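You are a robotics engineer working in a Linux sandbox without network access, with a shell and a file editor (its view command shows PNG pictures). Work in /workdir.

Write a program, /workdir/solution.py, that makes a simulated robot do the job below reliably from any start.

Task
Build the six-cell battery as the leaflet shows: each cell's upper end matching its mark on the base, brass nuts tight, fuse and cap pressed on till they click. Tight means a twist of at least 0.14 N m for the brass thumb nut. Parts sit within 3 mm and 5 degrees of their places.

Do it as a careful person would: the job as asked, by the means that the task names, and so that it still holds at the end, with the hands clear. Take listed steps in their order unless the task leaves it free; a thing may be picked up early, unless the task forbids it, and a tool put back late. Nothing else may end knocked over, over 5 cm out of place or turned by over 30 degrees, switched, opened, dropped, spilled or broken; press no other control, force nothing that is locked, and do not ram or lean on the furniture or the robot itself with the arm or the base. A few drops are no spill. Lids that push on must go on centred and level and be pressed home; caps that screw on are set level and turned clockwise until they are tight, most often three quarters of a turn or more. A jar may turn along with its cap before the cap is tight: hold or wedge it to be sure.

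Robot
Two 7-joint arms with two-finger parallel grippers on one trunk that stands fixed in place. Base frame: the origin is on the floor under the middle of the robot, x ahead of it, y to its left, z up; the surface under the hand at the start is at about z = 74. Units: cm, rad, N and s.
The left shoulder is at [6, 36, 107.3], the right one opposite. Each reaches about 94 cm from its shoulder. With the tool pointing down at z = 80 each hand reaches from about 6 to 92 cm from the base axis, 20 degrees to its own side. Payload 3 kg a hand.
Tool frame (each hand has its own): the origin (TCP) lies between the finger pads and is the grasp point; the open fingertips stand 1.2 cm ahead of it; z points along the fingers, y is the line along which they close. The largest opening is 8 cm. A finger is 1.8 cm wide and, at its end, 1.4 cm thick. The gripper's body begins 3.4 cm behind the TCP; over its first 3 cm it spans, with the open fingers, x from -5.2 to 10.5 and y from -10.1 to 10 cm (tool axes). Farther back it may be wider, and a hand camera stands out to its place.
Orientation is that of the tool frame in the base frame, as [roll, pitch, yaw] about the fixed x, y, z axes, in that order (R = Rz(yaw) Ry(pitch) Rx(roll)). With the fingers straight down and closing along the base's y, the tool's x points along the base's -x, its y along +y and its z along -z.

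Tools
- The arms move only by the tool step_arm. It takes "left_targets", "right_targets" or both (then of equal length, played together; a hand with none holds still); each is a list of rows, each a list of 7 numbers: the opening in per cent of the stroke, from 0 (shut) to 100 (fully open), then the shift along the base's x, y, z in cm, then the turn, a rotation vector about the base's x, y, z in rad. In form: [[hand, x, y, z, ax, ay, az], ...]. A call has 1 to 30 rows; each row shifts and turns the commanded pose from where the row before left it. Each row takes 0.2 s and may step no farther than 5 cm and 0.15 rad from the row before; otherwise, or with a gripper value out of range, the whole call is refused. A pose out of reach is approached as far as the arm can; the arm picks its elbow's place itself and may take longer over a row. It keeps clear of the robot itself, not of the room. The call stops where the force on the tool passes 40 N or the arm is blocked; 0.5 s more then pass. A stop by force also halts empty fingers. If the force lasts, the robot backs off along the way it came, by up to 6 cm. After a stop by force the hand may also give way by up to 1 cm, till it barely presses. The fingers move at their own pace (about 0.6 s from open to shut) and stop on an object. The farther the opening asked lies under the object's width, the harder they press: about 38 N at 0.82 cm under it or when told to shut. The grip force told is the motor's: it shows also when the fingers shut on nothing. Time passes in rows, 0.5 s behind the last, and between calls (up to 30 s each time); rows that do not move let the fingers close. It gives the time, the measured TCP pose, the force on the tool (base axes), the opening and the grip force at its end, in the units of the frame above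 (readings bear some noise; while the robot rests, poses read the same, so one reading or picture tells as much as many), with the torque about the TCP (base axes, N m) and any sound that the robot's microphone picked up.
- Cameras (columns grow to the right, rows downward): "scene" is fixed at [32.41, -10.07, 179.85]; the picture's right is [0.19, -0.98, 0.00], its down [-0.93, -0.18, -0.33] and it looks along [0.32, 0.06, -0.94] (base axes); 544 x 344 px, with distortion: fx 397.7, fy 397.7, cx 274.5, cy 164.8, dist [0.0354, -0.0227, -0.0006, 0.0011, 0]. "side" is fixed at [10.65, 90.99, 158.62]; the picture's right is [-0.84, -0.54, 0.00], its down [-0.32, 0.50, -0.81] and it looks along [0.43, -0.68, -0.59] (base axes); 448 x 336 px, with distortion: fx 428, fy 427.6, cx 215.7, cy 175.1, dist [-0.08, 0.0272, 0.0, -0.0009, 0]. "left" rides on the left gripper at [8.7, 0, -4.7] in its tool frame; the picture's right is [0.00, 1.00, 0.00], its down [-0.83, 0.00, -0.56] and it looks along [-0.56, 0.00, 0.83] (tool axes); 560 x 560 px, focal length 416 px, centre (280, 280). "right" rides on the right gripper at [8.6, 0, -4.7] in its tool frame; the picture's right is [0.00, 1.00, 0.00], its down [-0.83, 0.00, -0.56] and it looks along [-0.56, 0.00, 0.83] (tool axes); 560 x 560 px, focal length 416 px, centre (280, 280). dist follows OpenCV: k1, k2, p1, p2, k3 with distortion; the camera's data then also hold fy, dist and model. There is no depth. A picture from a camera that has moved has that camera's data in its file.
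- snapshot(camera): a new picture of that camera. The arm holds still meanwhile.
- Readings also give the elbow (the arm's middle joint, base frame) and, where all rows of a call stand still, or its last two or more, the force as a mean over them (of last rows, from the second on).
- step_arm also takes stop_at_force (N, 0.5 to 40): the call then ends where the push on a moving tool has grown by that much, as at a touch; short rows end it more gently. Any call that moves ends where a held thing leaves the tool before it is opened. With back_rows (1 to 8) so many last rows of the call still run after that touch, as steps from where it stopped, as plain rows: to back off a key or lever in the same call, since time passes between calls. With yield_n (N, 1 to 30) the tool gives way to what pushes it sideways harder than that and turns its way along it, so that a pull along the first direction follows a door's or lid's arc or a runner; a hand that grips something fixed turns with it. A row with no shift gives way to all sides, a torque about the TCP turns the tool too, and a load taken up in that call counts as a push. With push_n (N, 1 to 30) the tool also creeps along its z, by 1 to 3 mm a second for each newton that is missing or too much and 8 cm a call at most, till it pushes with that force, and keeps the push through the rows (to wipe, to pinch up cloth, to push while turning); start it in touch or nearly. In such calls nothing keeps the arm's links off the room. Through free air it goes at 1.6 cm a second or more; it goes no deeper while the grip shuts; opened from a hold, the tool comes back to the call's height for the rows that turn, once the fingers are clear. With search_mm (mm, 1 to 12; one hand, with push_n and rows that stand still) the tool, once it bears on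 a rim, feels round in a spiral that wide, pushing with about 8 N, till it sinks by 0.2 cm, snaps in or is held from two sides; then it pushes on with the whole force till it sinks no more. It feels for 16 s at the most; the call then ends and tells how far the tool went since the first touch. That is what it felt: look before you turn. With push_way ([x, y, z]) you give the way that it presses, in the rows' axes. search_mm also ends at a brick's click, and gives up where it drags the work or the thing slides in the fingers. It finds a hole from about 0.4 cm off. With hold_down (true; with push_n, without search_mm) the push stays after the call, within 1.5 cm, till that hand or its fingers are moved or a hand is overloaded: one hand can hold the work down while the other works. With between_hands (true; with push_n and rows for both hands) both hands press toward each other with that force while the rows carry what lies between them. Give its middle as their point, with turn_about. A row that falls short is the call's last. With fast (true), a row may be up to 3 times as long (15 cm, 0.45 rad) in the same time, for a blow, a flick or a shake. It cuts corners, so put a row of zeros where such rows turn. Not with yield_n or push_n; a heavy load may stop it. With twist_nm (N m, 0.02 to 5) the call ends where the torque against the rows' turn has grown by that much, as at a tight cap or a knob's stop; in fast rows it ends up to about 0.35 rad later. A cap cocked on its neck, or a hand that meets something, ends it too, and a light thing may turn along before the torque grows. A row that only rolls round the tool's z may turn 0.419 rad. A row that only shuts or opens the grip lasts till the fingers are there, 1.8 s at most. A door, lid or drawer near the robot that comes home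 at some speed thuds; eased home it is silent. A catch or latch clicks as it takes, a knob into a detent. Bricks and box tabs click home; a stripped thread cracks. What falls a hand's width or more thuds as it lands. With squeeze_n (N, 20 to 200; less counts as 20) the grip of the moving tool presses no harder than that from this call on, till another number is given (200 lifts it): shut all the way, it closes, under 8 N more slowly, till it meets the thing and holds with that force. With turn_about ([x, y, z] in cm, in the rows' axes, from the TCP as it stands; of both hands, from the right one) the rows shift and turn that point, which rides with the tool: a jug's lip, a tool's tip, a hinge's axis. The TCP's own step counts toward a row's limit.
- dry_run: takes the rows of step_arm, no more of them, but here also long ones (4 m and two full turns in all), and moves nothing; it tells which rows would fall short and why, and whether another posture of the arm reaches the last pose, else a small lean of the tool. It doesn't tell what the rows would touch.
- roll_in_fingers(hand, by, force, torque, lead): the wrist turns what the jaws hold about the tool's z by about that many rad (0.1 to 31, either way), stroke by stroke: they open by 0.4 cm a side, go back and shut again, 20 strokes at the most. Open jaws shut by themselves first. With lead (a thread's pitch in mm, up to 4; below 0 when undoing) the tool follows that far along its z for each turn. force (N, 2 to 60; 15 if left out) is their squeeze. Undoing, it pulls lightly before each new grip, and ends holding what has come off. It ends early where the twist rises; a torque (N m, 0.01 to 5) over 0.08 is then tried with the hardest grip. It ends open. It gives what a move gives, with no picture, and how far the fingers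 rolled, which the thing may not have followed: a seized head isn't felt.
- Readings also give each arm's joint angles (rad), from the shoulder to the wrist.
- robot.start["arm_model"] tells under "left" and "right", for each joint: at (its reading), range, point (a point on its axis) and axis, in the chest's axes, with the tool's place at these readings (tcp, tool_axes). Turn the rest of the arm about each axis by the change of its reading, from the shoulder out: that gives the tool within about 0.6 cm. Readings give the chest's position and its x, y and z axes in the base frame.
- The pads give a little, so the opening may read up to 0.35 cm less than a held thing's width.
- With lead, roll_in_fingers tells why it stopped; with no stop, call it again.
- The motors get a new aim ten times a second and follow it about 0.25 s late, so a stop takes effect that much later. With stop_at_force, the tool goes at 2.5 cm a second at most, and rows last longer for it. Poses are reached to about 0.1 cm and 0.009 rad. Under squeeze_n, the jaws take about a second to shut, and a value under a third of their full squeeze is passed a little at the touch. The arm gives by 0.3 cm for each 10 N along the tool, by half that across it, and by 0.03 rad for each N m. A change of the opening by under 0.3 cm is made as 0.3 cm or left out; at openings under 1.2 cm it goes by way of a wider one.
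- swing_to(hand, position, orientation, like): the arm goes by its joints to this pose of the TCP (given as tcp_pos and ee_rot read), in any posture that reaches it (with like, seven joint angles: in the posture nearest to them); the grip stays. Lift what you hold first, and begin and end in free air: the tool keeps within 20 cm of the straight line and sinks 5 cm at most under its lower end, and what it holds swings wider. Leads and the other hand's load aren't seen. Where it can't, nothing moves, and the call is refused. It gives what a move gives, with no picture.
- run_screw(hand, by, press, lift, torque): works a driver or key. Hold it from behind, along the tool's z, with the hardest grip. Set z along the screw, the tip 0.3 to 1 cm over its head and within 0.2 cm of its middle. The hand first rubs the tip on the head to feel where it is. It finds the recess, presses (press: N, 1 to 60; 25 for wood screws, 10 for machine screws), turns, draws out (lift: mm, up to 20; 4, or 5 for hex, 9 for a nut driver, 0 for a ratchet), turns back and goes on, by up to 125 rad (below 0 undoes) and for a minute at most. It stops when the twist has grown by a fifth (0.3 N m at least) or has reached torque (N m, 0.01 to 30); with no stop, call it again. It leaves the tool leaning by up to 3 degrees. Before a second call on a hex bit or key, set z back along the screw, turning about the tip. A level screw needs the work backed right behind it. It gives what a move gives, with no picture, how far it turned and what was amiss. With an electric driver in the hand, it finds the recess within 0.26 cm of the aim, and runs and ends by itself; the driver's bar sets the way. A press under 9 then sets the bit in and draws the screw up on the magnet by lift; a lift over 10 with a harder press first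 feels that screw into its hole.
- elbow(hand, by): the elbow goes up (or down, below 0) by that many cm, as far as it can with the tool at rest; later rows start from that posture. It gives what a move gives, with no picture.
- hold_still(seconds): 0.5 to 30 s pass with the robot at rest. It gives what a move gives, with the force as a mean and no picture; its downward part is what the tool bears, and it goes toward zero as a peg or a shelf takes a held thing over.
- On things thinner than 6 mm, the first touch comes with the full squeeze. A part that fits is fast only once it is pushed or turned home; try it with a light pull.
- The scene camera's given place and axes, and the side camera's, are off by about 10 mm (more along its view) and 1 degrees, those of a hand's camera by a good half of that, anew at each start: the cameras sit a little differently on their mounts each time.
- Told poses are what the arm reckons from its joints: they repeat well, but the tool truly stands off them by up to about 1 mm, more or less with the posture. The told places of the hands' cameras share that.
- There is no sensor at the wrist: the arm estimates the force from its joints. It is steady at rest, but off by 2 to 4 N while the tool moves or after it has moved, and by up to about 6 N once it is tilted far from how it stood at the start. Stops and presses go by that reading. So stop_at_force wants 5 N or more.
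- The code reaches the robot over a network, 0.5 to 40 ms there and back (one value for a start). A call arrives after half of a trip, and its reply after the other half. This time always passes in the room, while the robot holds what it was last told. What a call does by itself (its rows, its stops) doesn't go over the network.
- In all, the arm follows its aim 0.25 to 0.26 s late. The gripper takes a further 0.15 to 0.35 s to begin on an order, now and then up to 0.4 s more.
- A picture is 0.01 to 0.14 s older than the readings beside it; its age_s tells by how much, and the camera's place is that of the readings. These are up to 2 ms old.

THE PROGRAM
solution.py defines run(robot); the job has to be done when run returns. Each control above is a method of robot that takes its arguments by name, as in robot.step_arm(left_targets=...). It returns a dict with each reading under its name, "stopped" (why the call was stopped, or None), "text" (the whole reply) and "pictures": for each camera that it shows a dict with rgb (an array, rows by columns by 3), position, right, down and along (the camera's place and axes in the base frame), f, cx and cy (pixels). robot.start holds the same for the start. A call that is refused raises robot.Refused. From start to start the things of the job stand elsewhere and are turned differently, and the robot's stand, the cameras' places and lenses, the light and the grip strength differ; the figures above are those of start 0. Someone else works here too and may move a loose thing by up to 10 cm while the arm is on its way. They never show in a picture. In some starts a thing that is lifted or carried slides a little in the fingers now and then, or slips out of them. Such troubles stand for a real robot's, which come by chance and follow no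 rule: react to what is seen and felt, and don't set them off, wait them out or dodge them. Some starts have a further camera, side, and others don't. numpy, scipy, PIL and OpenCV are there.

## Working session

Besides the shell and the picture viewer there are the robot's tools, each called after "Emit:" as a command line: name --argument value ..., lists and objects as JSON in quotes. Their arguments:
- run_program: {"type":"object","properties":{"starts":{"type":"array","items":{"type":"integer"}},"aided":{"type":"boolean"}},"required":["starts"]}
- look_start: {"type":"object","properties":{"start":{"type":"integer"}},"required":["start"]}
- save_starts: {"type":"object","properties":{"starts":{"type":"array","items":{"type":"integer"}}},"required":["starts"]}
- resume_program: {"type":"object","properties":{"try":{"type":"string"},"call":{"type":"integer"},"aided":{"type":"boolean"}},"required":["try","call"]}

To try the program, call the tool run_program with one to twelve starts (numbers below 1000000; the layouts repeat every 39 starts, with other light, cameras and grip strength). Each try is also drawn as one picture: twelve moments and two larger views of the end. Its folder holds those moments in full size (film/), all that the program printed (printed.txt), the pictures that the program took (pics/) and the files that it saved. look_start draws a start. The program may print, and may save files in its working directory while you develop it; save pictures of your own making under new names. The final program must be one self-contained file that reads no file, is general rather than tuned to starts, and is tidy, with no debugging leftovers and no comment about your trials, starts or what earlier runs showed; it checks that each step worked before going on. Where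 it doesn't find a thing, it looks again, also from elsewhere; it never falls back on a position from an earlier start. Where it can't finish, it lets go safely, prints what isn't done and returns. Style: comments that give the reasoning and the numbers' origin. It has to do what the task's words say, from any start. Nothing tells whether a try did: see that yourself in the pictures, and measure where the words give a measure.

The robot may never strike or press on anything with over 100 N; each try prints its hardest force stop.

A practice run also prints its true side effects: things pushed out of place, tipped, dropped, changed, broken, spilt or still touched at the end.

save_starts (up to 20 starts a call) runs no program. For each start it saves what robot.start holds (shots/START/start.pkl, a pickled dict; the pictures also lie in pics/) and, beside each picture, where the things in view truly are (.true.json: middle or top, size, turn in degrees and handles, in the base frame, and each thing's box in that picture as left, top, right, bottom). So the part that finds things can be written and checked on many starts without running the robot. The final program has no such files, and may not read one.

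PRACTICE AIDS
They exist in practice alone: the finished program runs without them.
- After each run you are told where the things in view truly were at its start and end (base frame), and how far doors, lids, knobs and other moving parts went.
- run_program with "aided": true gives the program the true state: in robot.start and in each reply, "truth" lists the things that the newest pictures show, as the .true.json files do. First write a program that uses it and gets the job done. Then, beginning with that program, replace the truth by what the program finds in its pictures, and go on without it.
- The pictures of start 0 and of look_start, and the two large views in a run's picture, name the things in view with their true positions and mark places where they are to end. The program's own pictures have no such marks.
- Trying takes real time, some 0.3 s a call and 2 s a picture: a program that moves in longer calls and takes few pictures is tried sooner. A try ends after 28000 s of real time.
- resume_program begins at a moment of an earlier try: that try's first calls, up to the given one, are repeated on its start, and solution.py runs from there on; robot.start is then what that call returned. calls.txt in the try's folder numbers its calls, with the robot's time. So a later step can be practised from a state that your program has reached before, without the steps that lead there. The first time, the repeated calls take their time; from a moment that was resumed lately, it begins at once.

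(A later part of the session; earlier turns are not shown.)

Emit:
run_program --starts '[251,252,253,254,255,256,257,258,259,260,261,262]'

```text
start 251: the program ran to its end; ended at 1428 s after 1205 calls; force stops 0; side effects: none; picture: runs/057_start251/film.png
truly, at the start (base frame, cm): battery base middle [71.4, 16.3, 79.4], turned 89.0 degrees; link strip middle [53.1, 38.9, 74.3], turned 84.0 degrees; black cell holder middle [80.2, 37.2, 76.0], turned -90.0 degrees; grey cell holder middle [46.7, 22.8, 74.6], turned -19.0 degrees; contact board middle [86.2, 37.2, 76.4], turned -90.0 degrees; battery cover middle [74.2, 37.2, 75.9], turned -90.0 degrees; lithium cell middle [85.4, 21.7, 77.5], turned -129.0 degrees; lithium cell middle [82.0, -6.8, 78.1], turned -93.0 degrees; lithium cell middle [63.9, 19.0, 77.5], turned -4.0 degrees; lithium cell middle [87.4, -1.9, 78.1], turned -93.0 degrees; lithium cell middle [83.9, -20.7, 77.5], turned -65.0 degrees; lithium cell middle [81.7, -12.0, 78.1], turned -93.0 degrees; brass thumb nut middle [80.0, 17.9, 74.6], turned -82.0 degrees; brass thumb nut middle [53.3, 8.8, 74.6], turned 63.0 degrees; purple fuse middle [45.3, -3.0, 74.4], turned 105.0 degrees; red socket cap middle [58.3, 13.0, 74.8], turned -143.0 degrees
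truly, at the end (base frame, cm): battery base middle [54.8, -9.0, 79.4], turned 86.0 degrees; link strip middle [54.8, -9.0, 75.3], turned -94.0 degrees; black cell holder middle [54.9, -9.1, 76.2], turned -94.0 degrees; grey cell holder middle [54.8, -9.1, 82.2], turned -94.0 degrees; contact board middle [54.8, -9.1, 83.8], turned 86.0 degrees; battery cover middle [54.8, -9.0, 83.5], turned 86.0 degrees; lithium cell middle [55.1, -5.5, 79.1], turned 166.0 degrees; lithium cell middle [55.0, -7.9, 79.1], turned -142.0 degrees; lithium cell middle [54.5, -15.1, 79.1], turned -38.0 degrees; lithium cell middle [55.3, -3.1, 79.1], turned -51.0 degrees; lithium cell middle [54.8, -10.2, 79.1], turned -38.0 degrees; lithium cell middle [54.6, -12.6, 79.1], turned -66.0 degrees; brass thumb nut middle [54.2, -17.2, 84.6], turned -143.0 degrees; brass thumb nut middle [55.4, -0.8, 84.6], turned 156.0 degrees; purple fuse middle [55.1, -5.9, 84.9], turned 86.0 degrees; red socket cap middle [54.6, -13.1, 84.9], turned 87.0 degrees
Looking again, as the nut is not where it was.
The battery is built.

start 252: the program ran to its end; ended at 1200 s after 1018 calls; force stops 0; side effects: none; picture: runs/057_start252/film.png
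truly, at the start (base frame, cm): battery base middle [61.1, -3.3, 79.4], turned -29.0 degrees; link strip middle [63.3, 22.3, 75.7], turned -89.0 degrees; black cell holder middle [75.3, 22.5, 76.0], turned -89.0 degrees; grey cell holder middle [46.8, 14.2, 74.9], turned 164.0 degrees; contact board middle [81.7, 9.2, 75.9], turned 93.0 degrees; battery cover middle [69.3, 22.4, 75.9], turned -89.0 degrees; lithium cell middle [76.5, 5.9, 77.5], turned -109.0 degrees; lithium cell middle [74.7, -22.7, 78.1], turned -95.0 degrees; lithium cell middle [80.8, -2.9, 77.5], turned -31.0 degrees; lithium cell middle [80.3, -18.0, 78.1], turned -95.0 degrees; lithium cell middle [76.6, -34.6, 77.5], turned 61.0 degrees; lithium cell middle [74.2, -27.9, 78.1], turned -95.0 degrees; brass thumb nut middle [75.6, -6.1, 74.6], turned 138.0 degrees; brass thumb nut middle [63.5, -28.1, 74.7], turned -120.0 degrees; purple fuse middle [49.6, -13.9, 74.4], turned 119.0 degrees; red socket cap middle [55.3, 6.9, 74.8], turned 116.0 degrees
truly, at the end (base frame, cm): battery base middle [60.9, -3.7, 79.4], turned -40.0 degrees; link strip middle [60.8, -3.7, 75.3], turned -40.0 degrees; black cell holder middle [60.9, -3.6, 76.2], turned -40.0 degrees; grey cell holder middle [60.9, -3.6, 82.2], turned 140.0 degrees; contact board middle [60.9, -3.7, 83.8], turned -40.0 degrees; battery cover middle [60.8, -3.7, 83.5], turned -39.0 degrees; lithium cell middle [56.3, 0.2, 79.1], turned -73.0 degrees; lithium cell middle [58.1, -1.3, 79.1], turned -14.0 degrees; lithium cell middle [63.6, -5.9, 79.1], turned 64.0 degrees; lithium cell middle [65.5, -7.5, 79.1], turned -15.0 degrees; lithium cell middle [60.0, -2.9, 79.1], turned 156.0 degrees; lithium cell middle [61.8, -4.4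, 79.1], turned 0.0 degrees; brass thumb nut middle [67.2, -8.9, 84.6], turned -94.0 degrees; brass thumb nut middle [54.6, 1.6, 84.6], turned -87.0 degrees; purple fuse middle [63.4, -5.7, 85.0], turned 140.0 degrees; red socket cap middle [57.8, -1.1, 84.9], turned 141.0 degrees
The battery is built.

start 253: the program ran to its end; ended at 1090 s after 963 calls; force stops 0; side effects: none; picture: runs/057_start253/film.png
truly, at the start (base frame, cm): battery base middle [53.7, -0.5, 79.4], turned -22.0 degrees; link strip middle [58.9, 21.2, 75.7], turned -86.0 degrees; black cell holder middle [70.8, 22.0, 76.0], turned -86.0 degrees; grey cell holder middle [52.9, 20.8, 76.0], turned -86.0 degrees; contact board middle [43.2, 21.5, 75.0], turned 86.0 degrees; battery cover middle [64.9, 21.6, 75.9], turned -86.0 degrees; lithium cell middle [79.2, -22.0, 77.5], turned -28.0 degrees; lithium cell middle [67.9, -20.5, 78.1], turned -90.0 degrees; lithium cell middle [69.5, -5.0, 77.5], turned -83.0 degrees; lithium cell middle [73.1, -15.3, 78.1], turned -90.0 degrees; lithium cell middle [47.5, -33.2, 77.5], turned 34.0 degrees; lithium cell middle [67.9, -25.7, 78.1], turned -90.0 degrees; brass thumb nut middle [75.2, 1.8, 74.6], turned 114.0 degrees; brass thumb nut middle [39.1, -19.3, 74.6], turned 28.0 degrees; purple fuse middle [67.9, 1.4, 74.4], turned 179.0 degrees; red socket cap middle [67.7, -31.5, 74.8], turned -131.0 degrees
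truly, at the end (base frame, cm): battery base middle [54.5, -0.6, 79.4], turned -35.0 degrees; link strip middle [54.5, -0.6, 75.3], turned -35.0 degrees; black cell holder middle [54.5, -0.5, 76.2], turned -35.0 degrees; grey cell holder middle [54.5, -0.6, 82.2], turned -35.0 degrees; contact board middle [54.5, -0.6, 83.8], turned -35.0 degrees; battery cover middle [54.5, -0.6, 83.5], turned -35.0 degrees; lithium cell middle [53.5, 0.2, 79.1], turned 58.0 degrees; lithium cell middle [59.4, -3.9, 79.1], turned -4.0 degrees; lithium cell middle [49.6, 2.9, 79.1], turned -58.0 degrees; lithium cell middle [55.5, -1.2, 79.1], turned -4.0 degrees; lithium cell middle [57.4, -2.6, 79.1], turned 135.0 degrees; lithium cell middle [51.6, 1.5, 79.1], turned -4.0 degrees; brass thumb nut middle [47.7, 4.0, 84.6], turned 133.0 degrees; brass thumb nut middle [61.2, -5.2, 84.6], turned 78.0 degrees; purple fuse middle [57.2, -2.4, 84.9], turned 145.0 degrees; red socket cap middle [51.2, 1.7, 84.9], turned -34.0 degrees
The battery is built.

start 254: the program ran to its end; ended at 1270 s after 1092 calls; force stops 1, the hardest at 40 N; side effects: none; picture: runs/057_start254/film.png
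truly, at the start (base frame, cm): battery base middle [68.5, 4.9, 79.4], turned -94.0 degrees; link strip middle [55.9, 26.2, 75.0], turned 43.0 degrees; black cell holder middle [68.8, 31.5, 75.9], turned 83.0 degrees; grey cell holder middle [52.7, 14.1, 74.6], turned -20.0 degrees; contact board middle [87.5, 27.3, 76.4], turned -86.0 degrees; battery cover middle [75.5, 26.5, 75.9], turned -86.0 degrees; lithium cell middle [54.1, 6.1, 77.5], turned -121.0 degrees; lithium cell middle [81.4, -14.0, 78.1], turned -89.0 degrees; lithium cell middle [58.6, -4.3, 77.5], turned -169.0 degrees; lithium cell middle [86.4, -8.7, 78.1], turned -89.0 degrees; lithium cell middle [82.1, -28.1, 77.5], turned -108.0 degrees; lithium cell middle [81.5, -19.2, 78.1], turned -89.0 degrees; brass thumb nut middle [81.2, 10.0, 74.6], turned 15.0 degrees; brass thumb nut middle [75.1, -19.3, 74.6], turned -9.0 degrees; purple fuse middle [54.5, -25.9, 74.4], turned 21.0 degrees; red socket cap middle [62.1, 7.3, 74.8], turned 169.0 degrees
truly, at the end (base frame, cm): battery base middle [69.3, 4.9, 79.4], turned -94.0 degrees; link strip middle [69.4, 4.9, 75.3], turned 86.0 degrees; black cell holder middle [69.4, 4.9, 76.2], turned -94.0 degrees; grey cell holder middle [69.4, 4.9, 82.2], turned -94.0 degrees; contact board middle [69.4, 4.9, 83.8], turned -94.0 degrees; battery cover middle [69.4, 4.9, 83.5], turned -94.0 degrees; lithium cell middle [69.8, 11.0, 79.1], turned -140.0 degrees; lithium cell middle [69.3, 3.8, 79.1], turned -63.0 degrees; lithium cell middle [69.5, 6.1, 79.1], turned -147.0 degrees; lithium cell middle [69.0, -1.0, 79.1], turned 177.0 degrees; lithium cell middle [69.2, 1.3, 79.1], turned -67.0 degrees; lithium cell middle [69.6, 8.6, 79.1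], turned -62.0 degrees; brass thumb nut middle [69.9, 13.1, 84.6], turned -120.0 degrees; brass thumb nut middle [68.8, -3.3, 84.6], turned 132.0 degrees; purple fuse middle [69.2, 1.7, 84.9], turned 86.0 degrees; red socket cap middle [69.6, 8.9, 84.9], turned 86.0 degrees
Looking again, as the nut slipped out of the fingers.
The battery is built.

start 255: the program ran to its end; ended at 1350 s after 1121 calls; force stops 0; side effects: none; picture: runs/057_start255/film.png
truly, at the start (base frame, cm): battery base middle [69.1, 3.5, 79.4], turned -28.0 degrees; link strip middle [58.2, 22.2, 75.7], turned -90.0 degrees; black cell holder middle [70.2, 22.2, 76.0], turned -90.0 degrees; grey cell holder middle [48.7, 8.3, 74.9], turned 89.0 degrees; contact board middle [76.2, 22.2, 76.4], turned -90.0 degrees; battery cover middle [64.2, 22.2, 75.9], turned -90.0 degrees; lithium cell middle [77.7, -12.7, 77.5], turned -135.0 degrees; lithium cell middle [66.5, -18.1, 78.1], turned -89.0 degrees; lithium cell middle [57.3, -7.8, 77.5], turned -153.0 degrees; lithium cell middle [71.5, -12.7, 78.1], turned -89.0 degrees; lithium cell middle [39.0, -5.7, 77.5], turned 74.0 degrees; lithium cell middle [66.6, -23.3, 78.1], turned -89.0 degrees; brass thumb nut middle [50.9, -3.8, 74.6], turned -106.0 degrees; brass thumb nut middle [42.8, 4.5, 74.6], turned -160.0 degrees; purple fuse middle [44.3, -9.1, 74.4], turned -122.0 degrees; red socket cap middle [66.1, -31.9, 74.8], turned -150.0 degrees
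truly, at the end (base frame, cm): battery base middle [64.3, 1.3, 79.4], turned -45.0 degrees; link strip middle [64.3, 1.4, 75.3], turned -45.0 degrees; black cell holder middle [64.3, 1.3, 76.2], turned -45.0 degrees; grey cell holder middle [64.3, 1.3, 82.2], turned 135.0 degrees; contact board middle [64.3, 1.3, 83.8], turned -45.0 degrees; battery cover middle [64.3, 1.3, 83.5], turned -45.0 degrees; lithium cell middle [66.9, -1.2, 79.1], turned -30.0 degrees; lithium cell middle [65.2, 0.5, 79.1], turned -13.0 degrees; lithium cell middle [60.1, 5.6, 79.1], turned -108.0 degrees; lithium cell middle [68.6, -2.9, 79.1], turned -14.0 degrees; lithium cell middle [63.5, 2.1, 79.1], turned 120.0 degrees; lithium cell middle [61.8, 3.9, 79.1], turned -13.0 degrees; brass thumb nut middle [58.5, 7.1, 84.6], turned -128.0 degrees; brass thumb nut middle [70.1, -4.4, 84.6], turned -91.0 degrees; purple fuse middle [66.6, -1.0, 84.9], turned 135.0 degrees; red socket cap middle [61.4, 4.1, 85.0], turned 136.0 degrees
Looking again, as the nut is not where it was.
The battery is built.

start 256: the program ran to its end; ended at 1214 s after 1054 calls; force stops 0; side effects: none; picture: runs/057_start256/film.png
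truly, at the start (base frame, cm): battery base middle [64.5, 4.9, 79.4], turned -172.0 degrees; link strip middle [56.2, 25.8, 75.7], turned -95.0 degrees; black cell holder middle [70.3, 27.0, 76.0], turned -92.0 degrees; grey cell holder middle [37.8, 18.0, 74.6], turned -31.0 degrees; contact board middle [78.0, 31.5, 76.3], turned -93.0 degrees; battery cover middle [64.3, 27.2, 75.9], turned -92.0 degrees; lithium cell middle [70.7, -28.7, 77.5], turned -180.0 degrees; lithium cell middle [68.6, -14.8, 78.1], turned -88.0 degrees; lithium cell middle [81.3, -18.9, 77.5], turned -143.0 degrees; lithium cell middle [73.6, -9.4, 78.1], turned -88.0 degrees; lithium cell middle [77.5, 10.8, 77.5], turned -1.0 degrees; lithium cell middle [68.7, -20.0, 78.1], turned -88.0 degrees; brass thumb nut middle [64.8, -2.4, 74.6], turned 64.0 degrees; brass thumb nut middle [48.7, 5.5, 74.6], turned 94.0 degrees; purple fuse middle [42.5, -22.7, 74.4], turned 5.0 degrees; red socket cap middle [50.0, 11.7, 74.8], turned -110.0 degrees
truly, at the end (base frame, cm): battery base middle [60.2, 3.8, 79.4], turned -147.0 degrees; link strip middle [60.2, 3.7, 75.3], turned -147.0 degrees; black cell holder middle [60.3, 3.8, 76.2], turned -147.0 degrees; grey cell holder middle [60.3, 3.8, 82.2], turned -147.0 degrees; contact board middle [60.3, 3.8, 83.8], turned -147.0 degrees; battery cover middle [60.3, 3.8, 83.5], turned -147.0 degrees; lithium cell middle [65.4, 7.0, 79.1], turned 168.0 degrees; lithium cell middle [59.3, 3.1, 79.1], turned -116.0 degrees; lithium cell middle [61.3, 4.4, 79.1], turned -170.0 degrees; lithium cell middle [63.4, 5.7, 79.1], turned -115.0 degrees; lithium cell middle [57.3, 1.9, 79.1], turned -118.0 degrees; lithium cell middle [55.3, 0.6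, 79.1], turned -115.0 degrees; brass thumb nut middle [67.1, 8.2, 84.6], turned -176.0 degrees; brass thumb nut middle [53.3, -0.6, 84.6], turned 42.0 degrees; purple fuse middle [57.6, 2.1, 84.9], turned 33.0 degrees; red socket cap middle [63.7, 5.9, 85.1], turned -147.0 degrees
The battery is built.

start 257: the program ran to its end; ended at 1342 s after 1186 calls; force stops 0; side effects: none; picture: runs/057_start257/film.png
truly, at the start (base frame, cm): battery base middle [52.7, 11.5, 79.4], turned 164.0 degrees; link strip middle [58.2, 32.2, 75.7], turned -90.0 degrees; black cell holder middle [70.2, 32.2, 76.0], turned -90.0 degrees; grey cell holder middle [51.6, 38.6, 76.0], turned 91.0 degrees; contact board middle [76.2, 32.2, 76.4], turned -90.0 degrees; battery cover middle [64.2, 32.2, 75.9], turned -90.0 degrees; lithium cell middle [44.4, -9.6, 77.5], turned 53.0 degrees; lithium cell middle [66.7, -6.5, 78.1], turned -88.0 degrees; lithium cell middle [66.7, 17.0, 77.5], turned -85.0 degrees; lithium cell middle [71.8, -1.1, 78.1], turned -88.0 degrees; lithium cell middle [75.5, 17.6, 77.5], turned -108.0 degrees; lithium cell middle [66.9, -11.7, 78.1], turned -88.0 degrees; brass thumb nut middle [79.4, -21.4, 74.6], turned 29.0 degrees; brass thumb nut middle [74.4, 8.9, 74.6], turned -145.0 degrees; purple fuse middle [49.6, -15.1, 74.9], turned -27.0 degrees; red socket cap middle [53.2, -20.4, 74.8], turned -172.0 degrees
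truly, at the end (base frame, cm): battery base middle [53.4, 11.0, 79.4], turned 117.0 degrees; link strip middle [53.4, 11.0, 75.3], turned -63.0 degrees; black cell holder middle [53.4, 11.0, 76.2], turned -63.0 degrees; grey cell holder middle [53.4, 11.0, 82.2], turned -63.0 degrees; contact board middle [53.4, 11.0, 83.8], turned 117.0 degrees; battery cover middle [53.4, 11.0, 83.5], turned 117.0 degrees; lithium cell middle [56.1, 5.7, 79.1], turned 81.0 degrees; lithium cell middle [55.1, 7.8, 79.1], turned -76.0 degrees; lithium cell middle [51.8, 14.2, 79.1], turned -74.0 degrees; lithium cell middle [52.9, 12.0, 79.1], turned -76.0 degrees; lithium cell middle [54.0, 9.9, 79.1], turned -127.0 degrees; lithium cell middle [50.8, 16.4, 79.1], turned -32.0 degrees; brass thumb nut middle [57.1, 3.7, 84.6], turned -29.0 degrees; brass thumb nut middle [49.8, 18.4, 84.6], turned -137.0 degrees; purple fuse middle [52.0, 13.8, 84.9], turned 117.0 degrees; red socket cap middle [55.2, 7.4, 84.9], turned 118.0 degrees
Looking again, as the battery is no longer where it was.
The battery is built.

start 258: the program ran to its end; ended at 1766 s after 1561 calls; force stops 0; side effects: none; picture: runs/057_start258/film.png
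truly, at the start (base frame, cm): battery base middle [69.8, 3.8, 79.4], turned 172.0 degrees; link strip middle [63.2, 32.2, 75.7], turned -90.0 degrees; black cell holder middle [72.3, 32.2, 76.0], turned 62.0 degrees; grey cell holder middle [44.4, 28.6, 74.6], turned -102.0 degrees; contact board middle [81.2, 32.2, 76.4], turned -90.0 degrees; battery cover middle [44.2, 11.4, 74.5], turned -9.0 degrees; lithium cell middle [72.3, 15.8, 77.5], turned -47.0 degrees; lithium cell middle [74.8, -14.9, 78.1], turned -87.0 degrees; lithium cell middle [88.4, -16.2, 77.5], turned -3.0 degrees; lithium cell middle [79.8, -9.5, 78.1], turned -87.0 degrees; lithium cell middle [67.7, -15.8, 77.5], turned -14.0 degrees; lithium cell middle [75.1, -20.1, 78.1], turned -87.0 degrees; brass thumb nut middle [56.8, 12.9, 74.6], turned 4.0 degrees; brass thumb nut middle [56.1, -2.8, 74.9], turned 85.0 degrees; purple fuse middle [63.2, 13.4, 74.4], turned -131.0 degrees; red socket cap middle [56.0, 3.8, 74.8], turned 88.0 degrees
truly, at the end (base frame, cm): battery base middle [69.4, -0.3, 79.4], turned -117.0 degrees; link strip middle [69.5, -0.2, 75.3], turned -117.0 degrees; black cell holder middle [69.5, -0.3, 76.2], turned 63.0 degrees; grey cell holder middle [69.5, -0.3, 82.2], turned -117.0 degrees; contact board middle [69.5, -0.3, 83.8], turned -117.0 degrees; battery cover middle [69.5, -0.3, 83.5], turned -117.0 degrees; lithium cell middle [70.1, 0.8, 79.1], turned -89.0 degrees; lithium cell middle [71.1, 2.9, 79.1], turned -172.0 degrees; lithium cell middle [67.9, -3.5, 79.1], turned -127.0 degrees; lithium cell middle [66.9, -5.6, 79.1], turned -84.0 degrees; lithium cell middle [72.2, 5.1, 79.1], turned -11.0 degrees; lithium cell middle [69.0, -1.4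, 79.1], turned -84.0 degrees; brass thumb nut middle [65.8, -7.6, 84.6], turned 9.0 degrees; brass thumb nut middle [73.1, 7.1, 84.6], turned -114.0 degrees; purple fuse middle [68.0, -3.1, 84.9], turned 63.0 degrees; red socket cap middle [71.3, 3.3, 84.9], turned 64.0 degrees
Looking again, as the minus cell slipped out of the fingers.
Looking again, as the grey holder slipped out of the fingers.
The battery is built.

start 259: the program ran to its end; ended at 1166 s after 984 calls; force stops 0; side effects: none; picture: runs/057_start259/film.png
truly, at the start (base frame, cm): battery base middle [66.1, 0.5, 79.4], turned -88.0 degrees; link strip middle [57.3, 22.8, 75.7], turned -90.0 degrees; black cell holder middle [69.3, 22.9, 76.0], turned -90.0 degrees; grey cell holder middle [46.2, 28.9, 75.0], turned 58.0 degrees; contact board middle [75.3, 22.9, 76.4], turned -90.0 degrees; battery cover middle [41.8, 1.5, 74.5], turned -27.0 degrees; lithium cell middle [72.2, -33.2, 77.5], turned 73.0 degrees; lithium cell middle [68.9, -20.1, 78.1], turned -85.0 degrees; lithium cell middle [72.7, 6.9, 77.5], turned -123.0 degrees; lithium cell middle [73.6, -14.5, 78.1], turned -85.0 degrees; lithium cell middle [73.0, -5.6, 77.5], turned 97.0 degrees; lithium cell middle [69.4, -25.3, 78.1], turned -85.0 degrees; brass thumb nut middle [48.4, -31.0, 74.6], turned -169.0 degrees; brass thumb nut middle [57.6, -2.3, 74.6], turned -34.0 degrees; purple fuse middle [41.0, -8.0, 74.4], turned 16.0 degrees; red socket cap middle [83.4, -20.8, 74.8], turned 123.0 degrees
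truly, at the end (base frame, cm): battery base middle [64.4, 1.8, 79.4], turned -108.0 degrees; link strip middle [64.4, 1.9, 75.3], turned -108.0 degrees; black cell holder middle [64.4, 1.9, 76.2], turned -108.0 degrees; grey cell holder middle [64.4, 1.9, 82.2], turned 72.0 degrees; contact board middle [64.4, 1.9, 83.8], turned -108.0 degrees; battery cover middle [64.4, 1.9, 83.5], turned -108.0 degrees; lithium cell middle [66.2, 7.6, 79.1], turned 101.0 degrees; lithium cell middle [65.5, 5.4, 79.1], turned -73.0 degrees; lithium cell middle [63.3, -1.5, 79.1], turned -171.0 degrees; lithium cell middle [62.6, -3.8, 79.1], turned -87.0 degrees; lithium cell middle [64.8, 3.1, 79.1], turned 94.0 degrees; lithium cell middle [64.0, 0.8, 79.1], turned -74.0 degrees; brass thumb nut middle [66.9, 9.6, 84.6], turned -128.0 degrees; brass thumb nut middle [61.8, -6.0, 84.6], turned 87.0 degrees; purple fuse middle [63.4, -1.1, 84.9], turned 72.0 degrees; red socket cap middle [65.7, 5.7, 84.9], turned -108.0 degrees
The battery is built.

start 260: the program ran to its end; ended at 2400 s after 2133 calls; force stops 0; side effects: none; picture: runs/057_start260/film.png
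truly, at the start (base frame, cm): battery base middle [39.3, -7.4, 79.4], turned -71.0 degrees; link strip middle [58.2, 22.2, 75.7], turned -90.0 degrees; black cell holder middle [66.0, 1.1, 74.6], turned -82.0 degrees; grey cell holder middle [49.2, 26.7, 74.9], turned 90.0 degrees; contact board middle [79.2, 27.2, 75.6], turned -93.0 degrees; battery cover middle [64.2, 22.2, 75.9], turned -90.0 degrees; lithium cell middle [48.2, -15.2, 77.5], turned -124.0 degrees; lithium cell middle [68.8, -20.5, 78.1], turned -95.0 degrees; lithium cell middle [76.2, -7.1, 77.5], turned 47.0 degrees; lithium cell middle [74.4, -15.7, 78.1], turned -95.0 degrees; lithium cell middle [56.3, -0.8, 77.5], turned 92.0 degrees; lithium cell middle [68.4, -25.7, 78.1], turned -95.0 degrees; brass thumb nut middle [71.7, -4.1, 74.6], turned -97.0 degrees; brass thumb nut middle [49.8, 9.8, 74.6], turned 6.0 degrees; purple fuse middle [67.7, -35.6, 74.4], turned 145.0 degrees; red socket cap middle [74.5, 2.3, 74.8], turned 54.0 degrees
truly, at the end (base frame, cm): battery base middle [33.7, -19.4, 79.4], turned -103.0 degrees; link strip middle [33.7, -19.5, 75.3], turned -103.0 degrees; black cell holder middle [33.7, -19.4, 76.2], turned -103.0 degrees; grey cell holder middle [33.7, -19.4, 82.2], turned 77.0 degrees; contact board middle [33.7, -19.4, 83.8], turned -103.0 degrees; battery cover middle [33.7, -19.4, 83.5], turned -103.0 degrees; lithium cell middle [32.9, -22.9, 79.1], turned -92.0 degrees; lithium cell middle [34.5, -15.9, 79.1], turned -77.0 degrees; lithium cell middle [34.0, -18.3, 79.1], turned 65.0 degrees; lithium cell middle [33.5, -20.6, 79.1], turned -76.0 degrees; lithium cell middle [35.0, -13.6, 79.1], turned 93.0 degrees; lithium cell middle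 [32.4, -25.2, 79.1], turned -78.0 degrees; brass thumb nut middle [35.6, -11.4, 84.6], turned -121.0 degrees; brass thumb nut middle [31.9, -27.4, 84.6], turned 55.0 degrees; purple fuse middle [33.0, -22.5, 84.9], turned 77.0 degrees; red socket cap middle [34.6, -15.5, 84.9], turned -103.0 degrees
Looking again, as the contact board is not where it seemed to be.
The battery is built.

start 261: the program ran to its end; ended at 1190 s after 986 calls; force stops 0; side effects: none; picture: runs/057_start261/film.png
truly, at the start (base frame, cm): battery base middle [65.4, -0.8, 79.4], turned -68.0 degrees; link strip middle [53.7, -1.4, 74.3], turned 89.0 degrees; black cell holder middle [78.1, 29.8, 75.7], turned -173.0 degrees; grey cell holder middle [47.2, 19.7, 75.5], turned -55.0 degrees; contact board middle [75.0, 14.6, 76.4], turned 92.0 degrees; battery cover middle [63.1, 22.8, 75.9], turned -90.0 degrees; lithium cell middle [48.3, -13.0, 77.5], turned -114.0 degrees; lithium cell middle [67.9, -20.5, 78.1], turned -90.0 degrees; lithium cell middle [78.6, -21.0, 77.5], turned -91.0 degrees; lithium cell middle [73.1, -15.3, 78.1], turned -90.0 degrees; lithium cell middle [76.6, -6.3, 77.5], turned -107.0 degrees; lithium cell middle [67.9, -25.7, 78.1], turned -90.0 degrees; brass thumb nut middle [75.8, -1.4, 74.6], turned -139.0 degrees; brass thumb nut middle [62.1, -18.4, 75.2], turned 114.0 degrees; purple fuse middle [42.4, 7.4, 74.4], turned 93.0 degrees; red socket cap middle [40.0, -14.0, 74.8], turned 119.0 degrees
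truly, at the end (base frame, cm): battery base middle [62.1, -0.7, 79.4], turned -114.0 degrees; link strip middle [62.1, -0.6, 75.3], turned 66.0 degrees; black cell holder middle [62.2, -0.6, 76.2], turned 66.0 degrees; grey cell holder middle [62.2, -0.6, 82.2], turned -114.0 degrees; contact board middle [62.2, -0.6, 83.8], turned -114.0 degrees; battery cover middle [62.2, -0.6, 83.5], turned -114.0 degrees; lithium cell middle [62.7, 0.5, 79.1], turned -138.0 degrees; lithium cell middle [63.6, 2.7, 79.1], turned -83.0 degrees; lithium cell middle [60.8, -3.9, 79.1], turned -84.0 degrees; lithium cell middle [59.7, -6.1, 79.1], turned -99.0 degrees; lithium cell middle [64.6, 4.9, 79.1], turned -116.0 degrees; lithium cell middle [61.7, -1.7, 79.1], turned -84.0 degrees; brass thumb nut middle [58.8, -8.2, 84.6], turned -127.0 degrees; brass thumb nut middle [65.4, 6.9, 84.6], turned -171.0 degrees; purple fuse middle [60.8, -3.6, 84.9], turned 66.0 degrees; red socket cap middle [63.8, 3.0, 84.9], turned -114.0 degrees
The battery is built.

start 262: the program ran to its end; ended at 1288 s after 1103 calls; force stops 0; side effects: none; picture: runs/057_start262/film.png
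truly, at the start (base frame, cm): battery base middle [69.0, -5.1, 79.4], turned -92.0 degrees; link strip middle [52.1, -3.9, 74.3], turned -57.0 degrees; black cell holder middle [75.2, 17.2, 76.0], turned -90.0 degrees; grey cell holder middle [45.7, 15.9, 74.6], turned 81.0 degrees; contact board middle [81.2, 17.2, 76.4], turned -90.0 degrees; battery cover middle [69.2, 17.2, 75.9], turned -90.0 degrees; lithium cell middle [82.1, -16.6, 77.5], turned -154.0 degrees; lithium cell middle [72.0, -28.3, 78.1], turned -90.0 degrees; lithium cell middle [85.7, -30.5, 77.5], turned 74.0 degrees; lithium cell middle [77.2, -23.1, 78.1], turned -90.0 degrees; lithium cell middle [76.9, -12.5, 77.5], turned 68.0 degrees; lithium cell middle [72.0, -33.5, 78.1], turned -90.0 degrees; brass thumb nut middle [79.7, 1.8, 74.6], turned -173.0 degrees; brass thumb nut middle [47.2, -19.7, 74.6], turned -21.0 degrees; purple fuse middle [65.8, -29.5, 75.0], turned -179.0 degrees; red socket cap middle [81.7, -8.5, 74.8], turned -165.0 degrees
truly, at the end (base frame, cm): battery base middle [67.3, -4.7, 79.4], turned -125.0 degrees; link strip middle [67.4, -4.7, 75.3], turned -125.0 degrees; black cell holder middle [67.3, -4.6, 76.2], turned -124.0 degrees; grey cell holder middle [67.3, -4.6, 82.2], turned 56.0 degrees; contact board middle [67.3, -4.6, 83.8], turned -124.0 degrees; battery cover middle [67.3, -4.6, 83.5], turned -124.0 degrees; lithium cell middle [68.0, -3.6, 79.1], turned -135.0 degrees; lithium cell middle [66.6, -5.6, 79.1], turned -79.0 degrees; lithium cell middle [65.3, -7.6, 79.1], turned 114.0 degrees; lithium cell middle [69.3, -1.6, 79.1], turned -91.0 degrees; lithium cell middle [70.7, 0.4, 79.1], turned 67.0 degrees; lithium cell middle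 [64.0, -9.6, 79.1], turned -87.0 degrees; brass thumb nut middle [72.0, 2.1, 84.6], turned -124.0 degrees; brass thumb nut middle [62.7, -11.4, 84.6], turned 38.0 degrees; purple fuse middle [65.5, -7.2, 84.9], turned 56.0 degrees; red socket cap middle [69.6, -1.3, 85.0], turned -125.0 degrees
Looking again, as the minus cell slipped out of the fingers.
The battery is built.
```

```bash
cd /workdir; ls runs/057_start260; cat tmp/fv.py; sed -n 1,3p runs/057_start260/calls.txt; awk 'NR%60==0' runs/057_start260/calls.txt | cut -c1-200
```

```text
calls.txt
film
film.png
pics
printed.txt
solution.py
# close (z<100) pictures of a final-build run between two picture numbers -> pics/a.png
import sys,glob,json,cv2,numpy as np
run=sorted(glob.glob('/workdir/runs/'+sys.argv[1]+'*'))[0]; a,b=int(sys.argv[2]),int(sys.argv[3]); zmax=float(sys.argv[4]) if len(sys.argv)>4 else 100
fs=sorted(glob.glob(run+'/pics/*.png'),key=lambda f:int(f.split('/')[-1].split('_')[0]))
out=[]
for f in fs:
    n=int(f.split('/')[-1].split('_')[0]); j=json.load(open(f[:-3]+'json'))
    if a<=n<=b and j['position'][2]<zmax:
        im=cv2.resize(cv2.imread(f),(280,280),interpolation=cv2.INTER_AREA); cv2.putText(im,f"{n} {np.round(j['position']).astype(int).tolist()}",(3,14),0,0.45,(0,255,255),1); out.append(im)
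print(len(out), 'last', n)
out=out[:20]; out+=[out[0]*0]*(-len(out)%5)
cv2.imwrite('/workdir/pics/a.png',np.vstack([np.hstack(out[k:k+5]) for k in range(0,len(out),5)]))
1 0.8 s step_arm
2 2.3 s swing_to
3 3.0 s step_arm
60 65.0 s step_arm
120 171.9 s step_arm
180 227.6 s step_arm
240 281.4 s step_arm
300 336.8 s step_arm
360 395.0 s snapshot
420 461.6 s step_arm
480 527.8 s snapshot
540 612.2 s swing_to
600 669.7 s step_arm
660 726.2 s dry_run
720 773.3 s step_arm
780 867.9 s step_arm
840 970.6 s step_arm
900 1070.9 s step_arm
960 1151.2 s step_arm
1020 1224.7 s step_arm
1080 1292.3 s step_arm
1140 1368.7 s step_arm
1200 1436.0 s step_arm
1260 1502.2 s step_arm
1320 1565.0 s step_arm
1380 1622.9 s dry_run
1440 1685.4 s step_arm
1500 1745.6 s step_arm
1560 1801.7 s snapshot
1620 1863.7 s step_arm
1680 1929.1 s snapshot
1740 1992.0 s step_arm
1800 2056.4 s snapshot
1860 2115.1 s step_arm
1920 2175.8 s step_arm
1980 2231.8 s step_arm
2040 2296.3 s elbow
2100 2362.7 s dry_run
```

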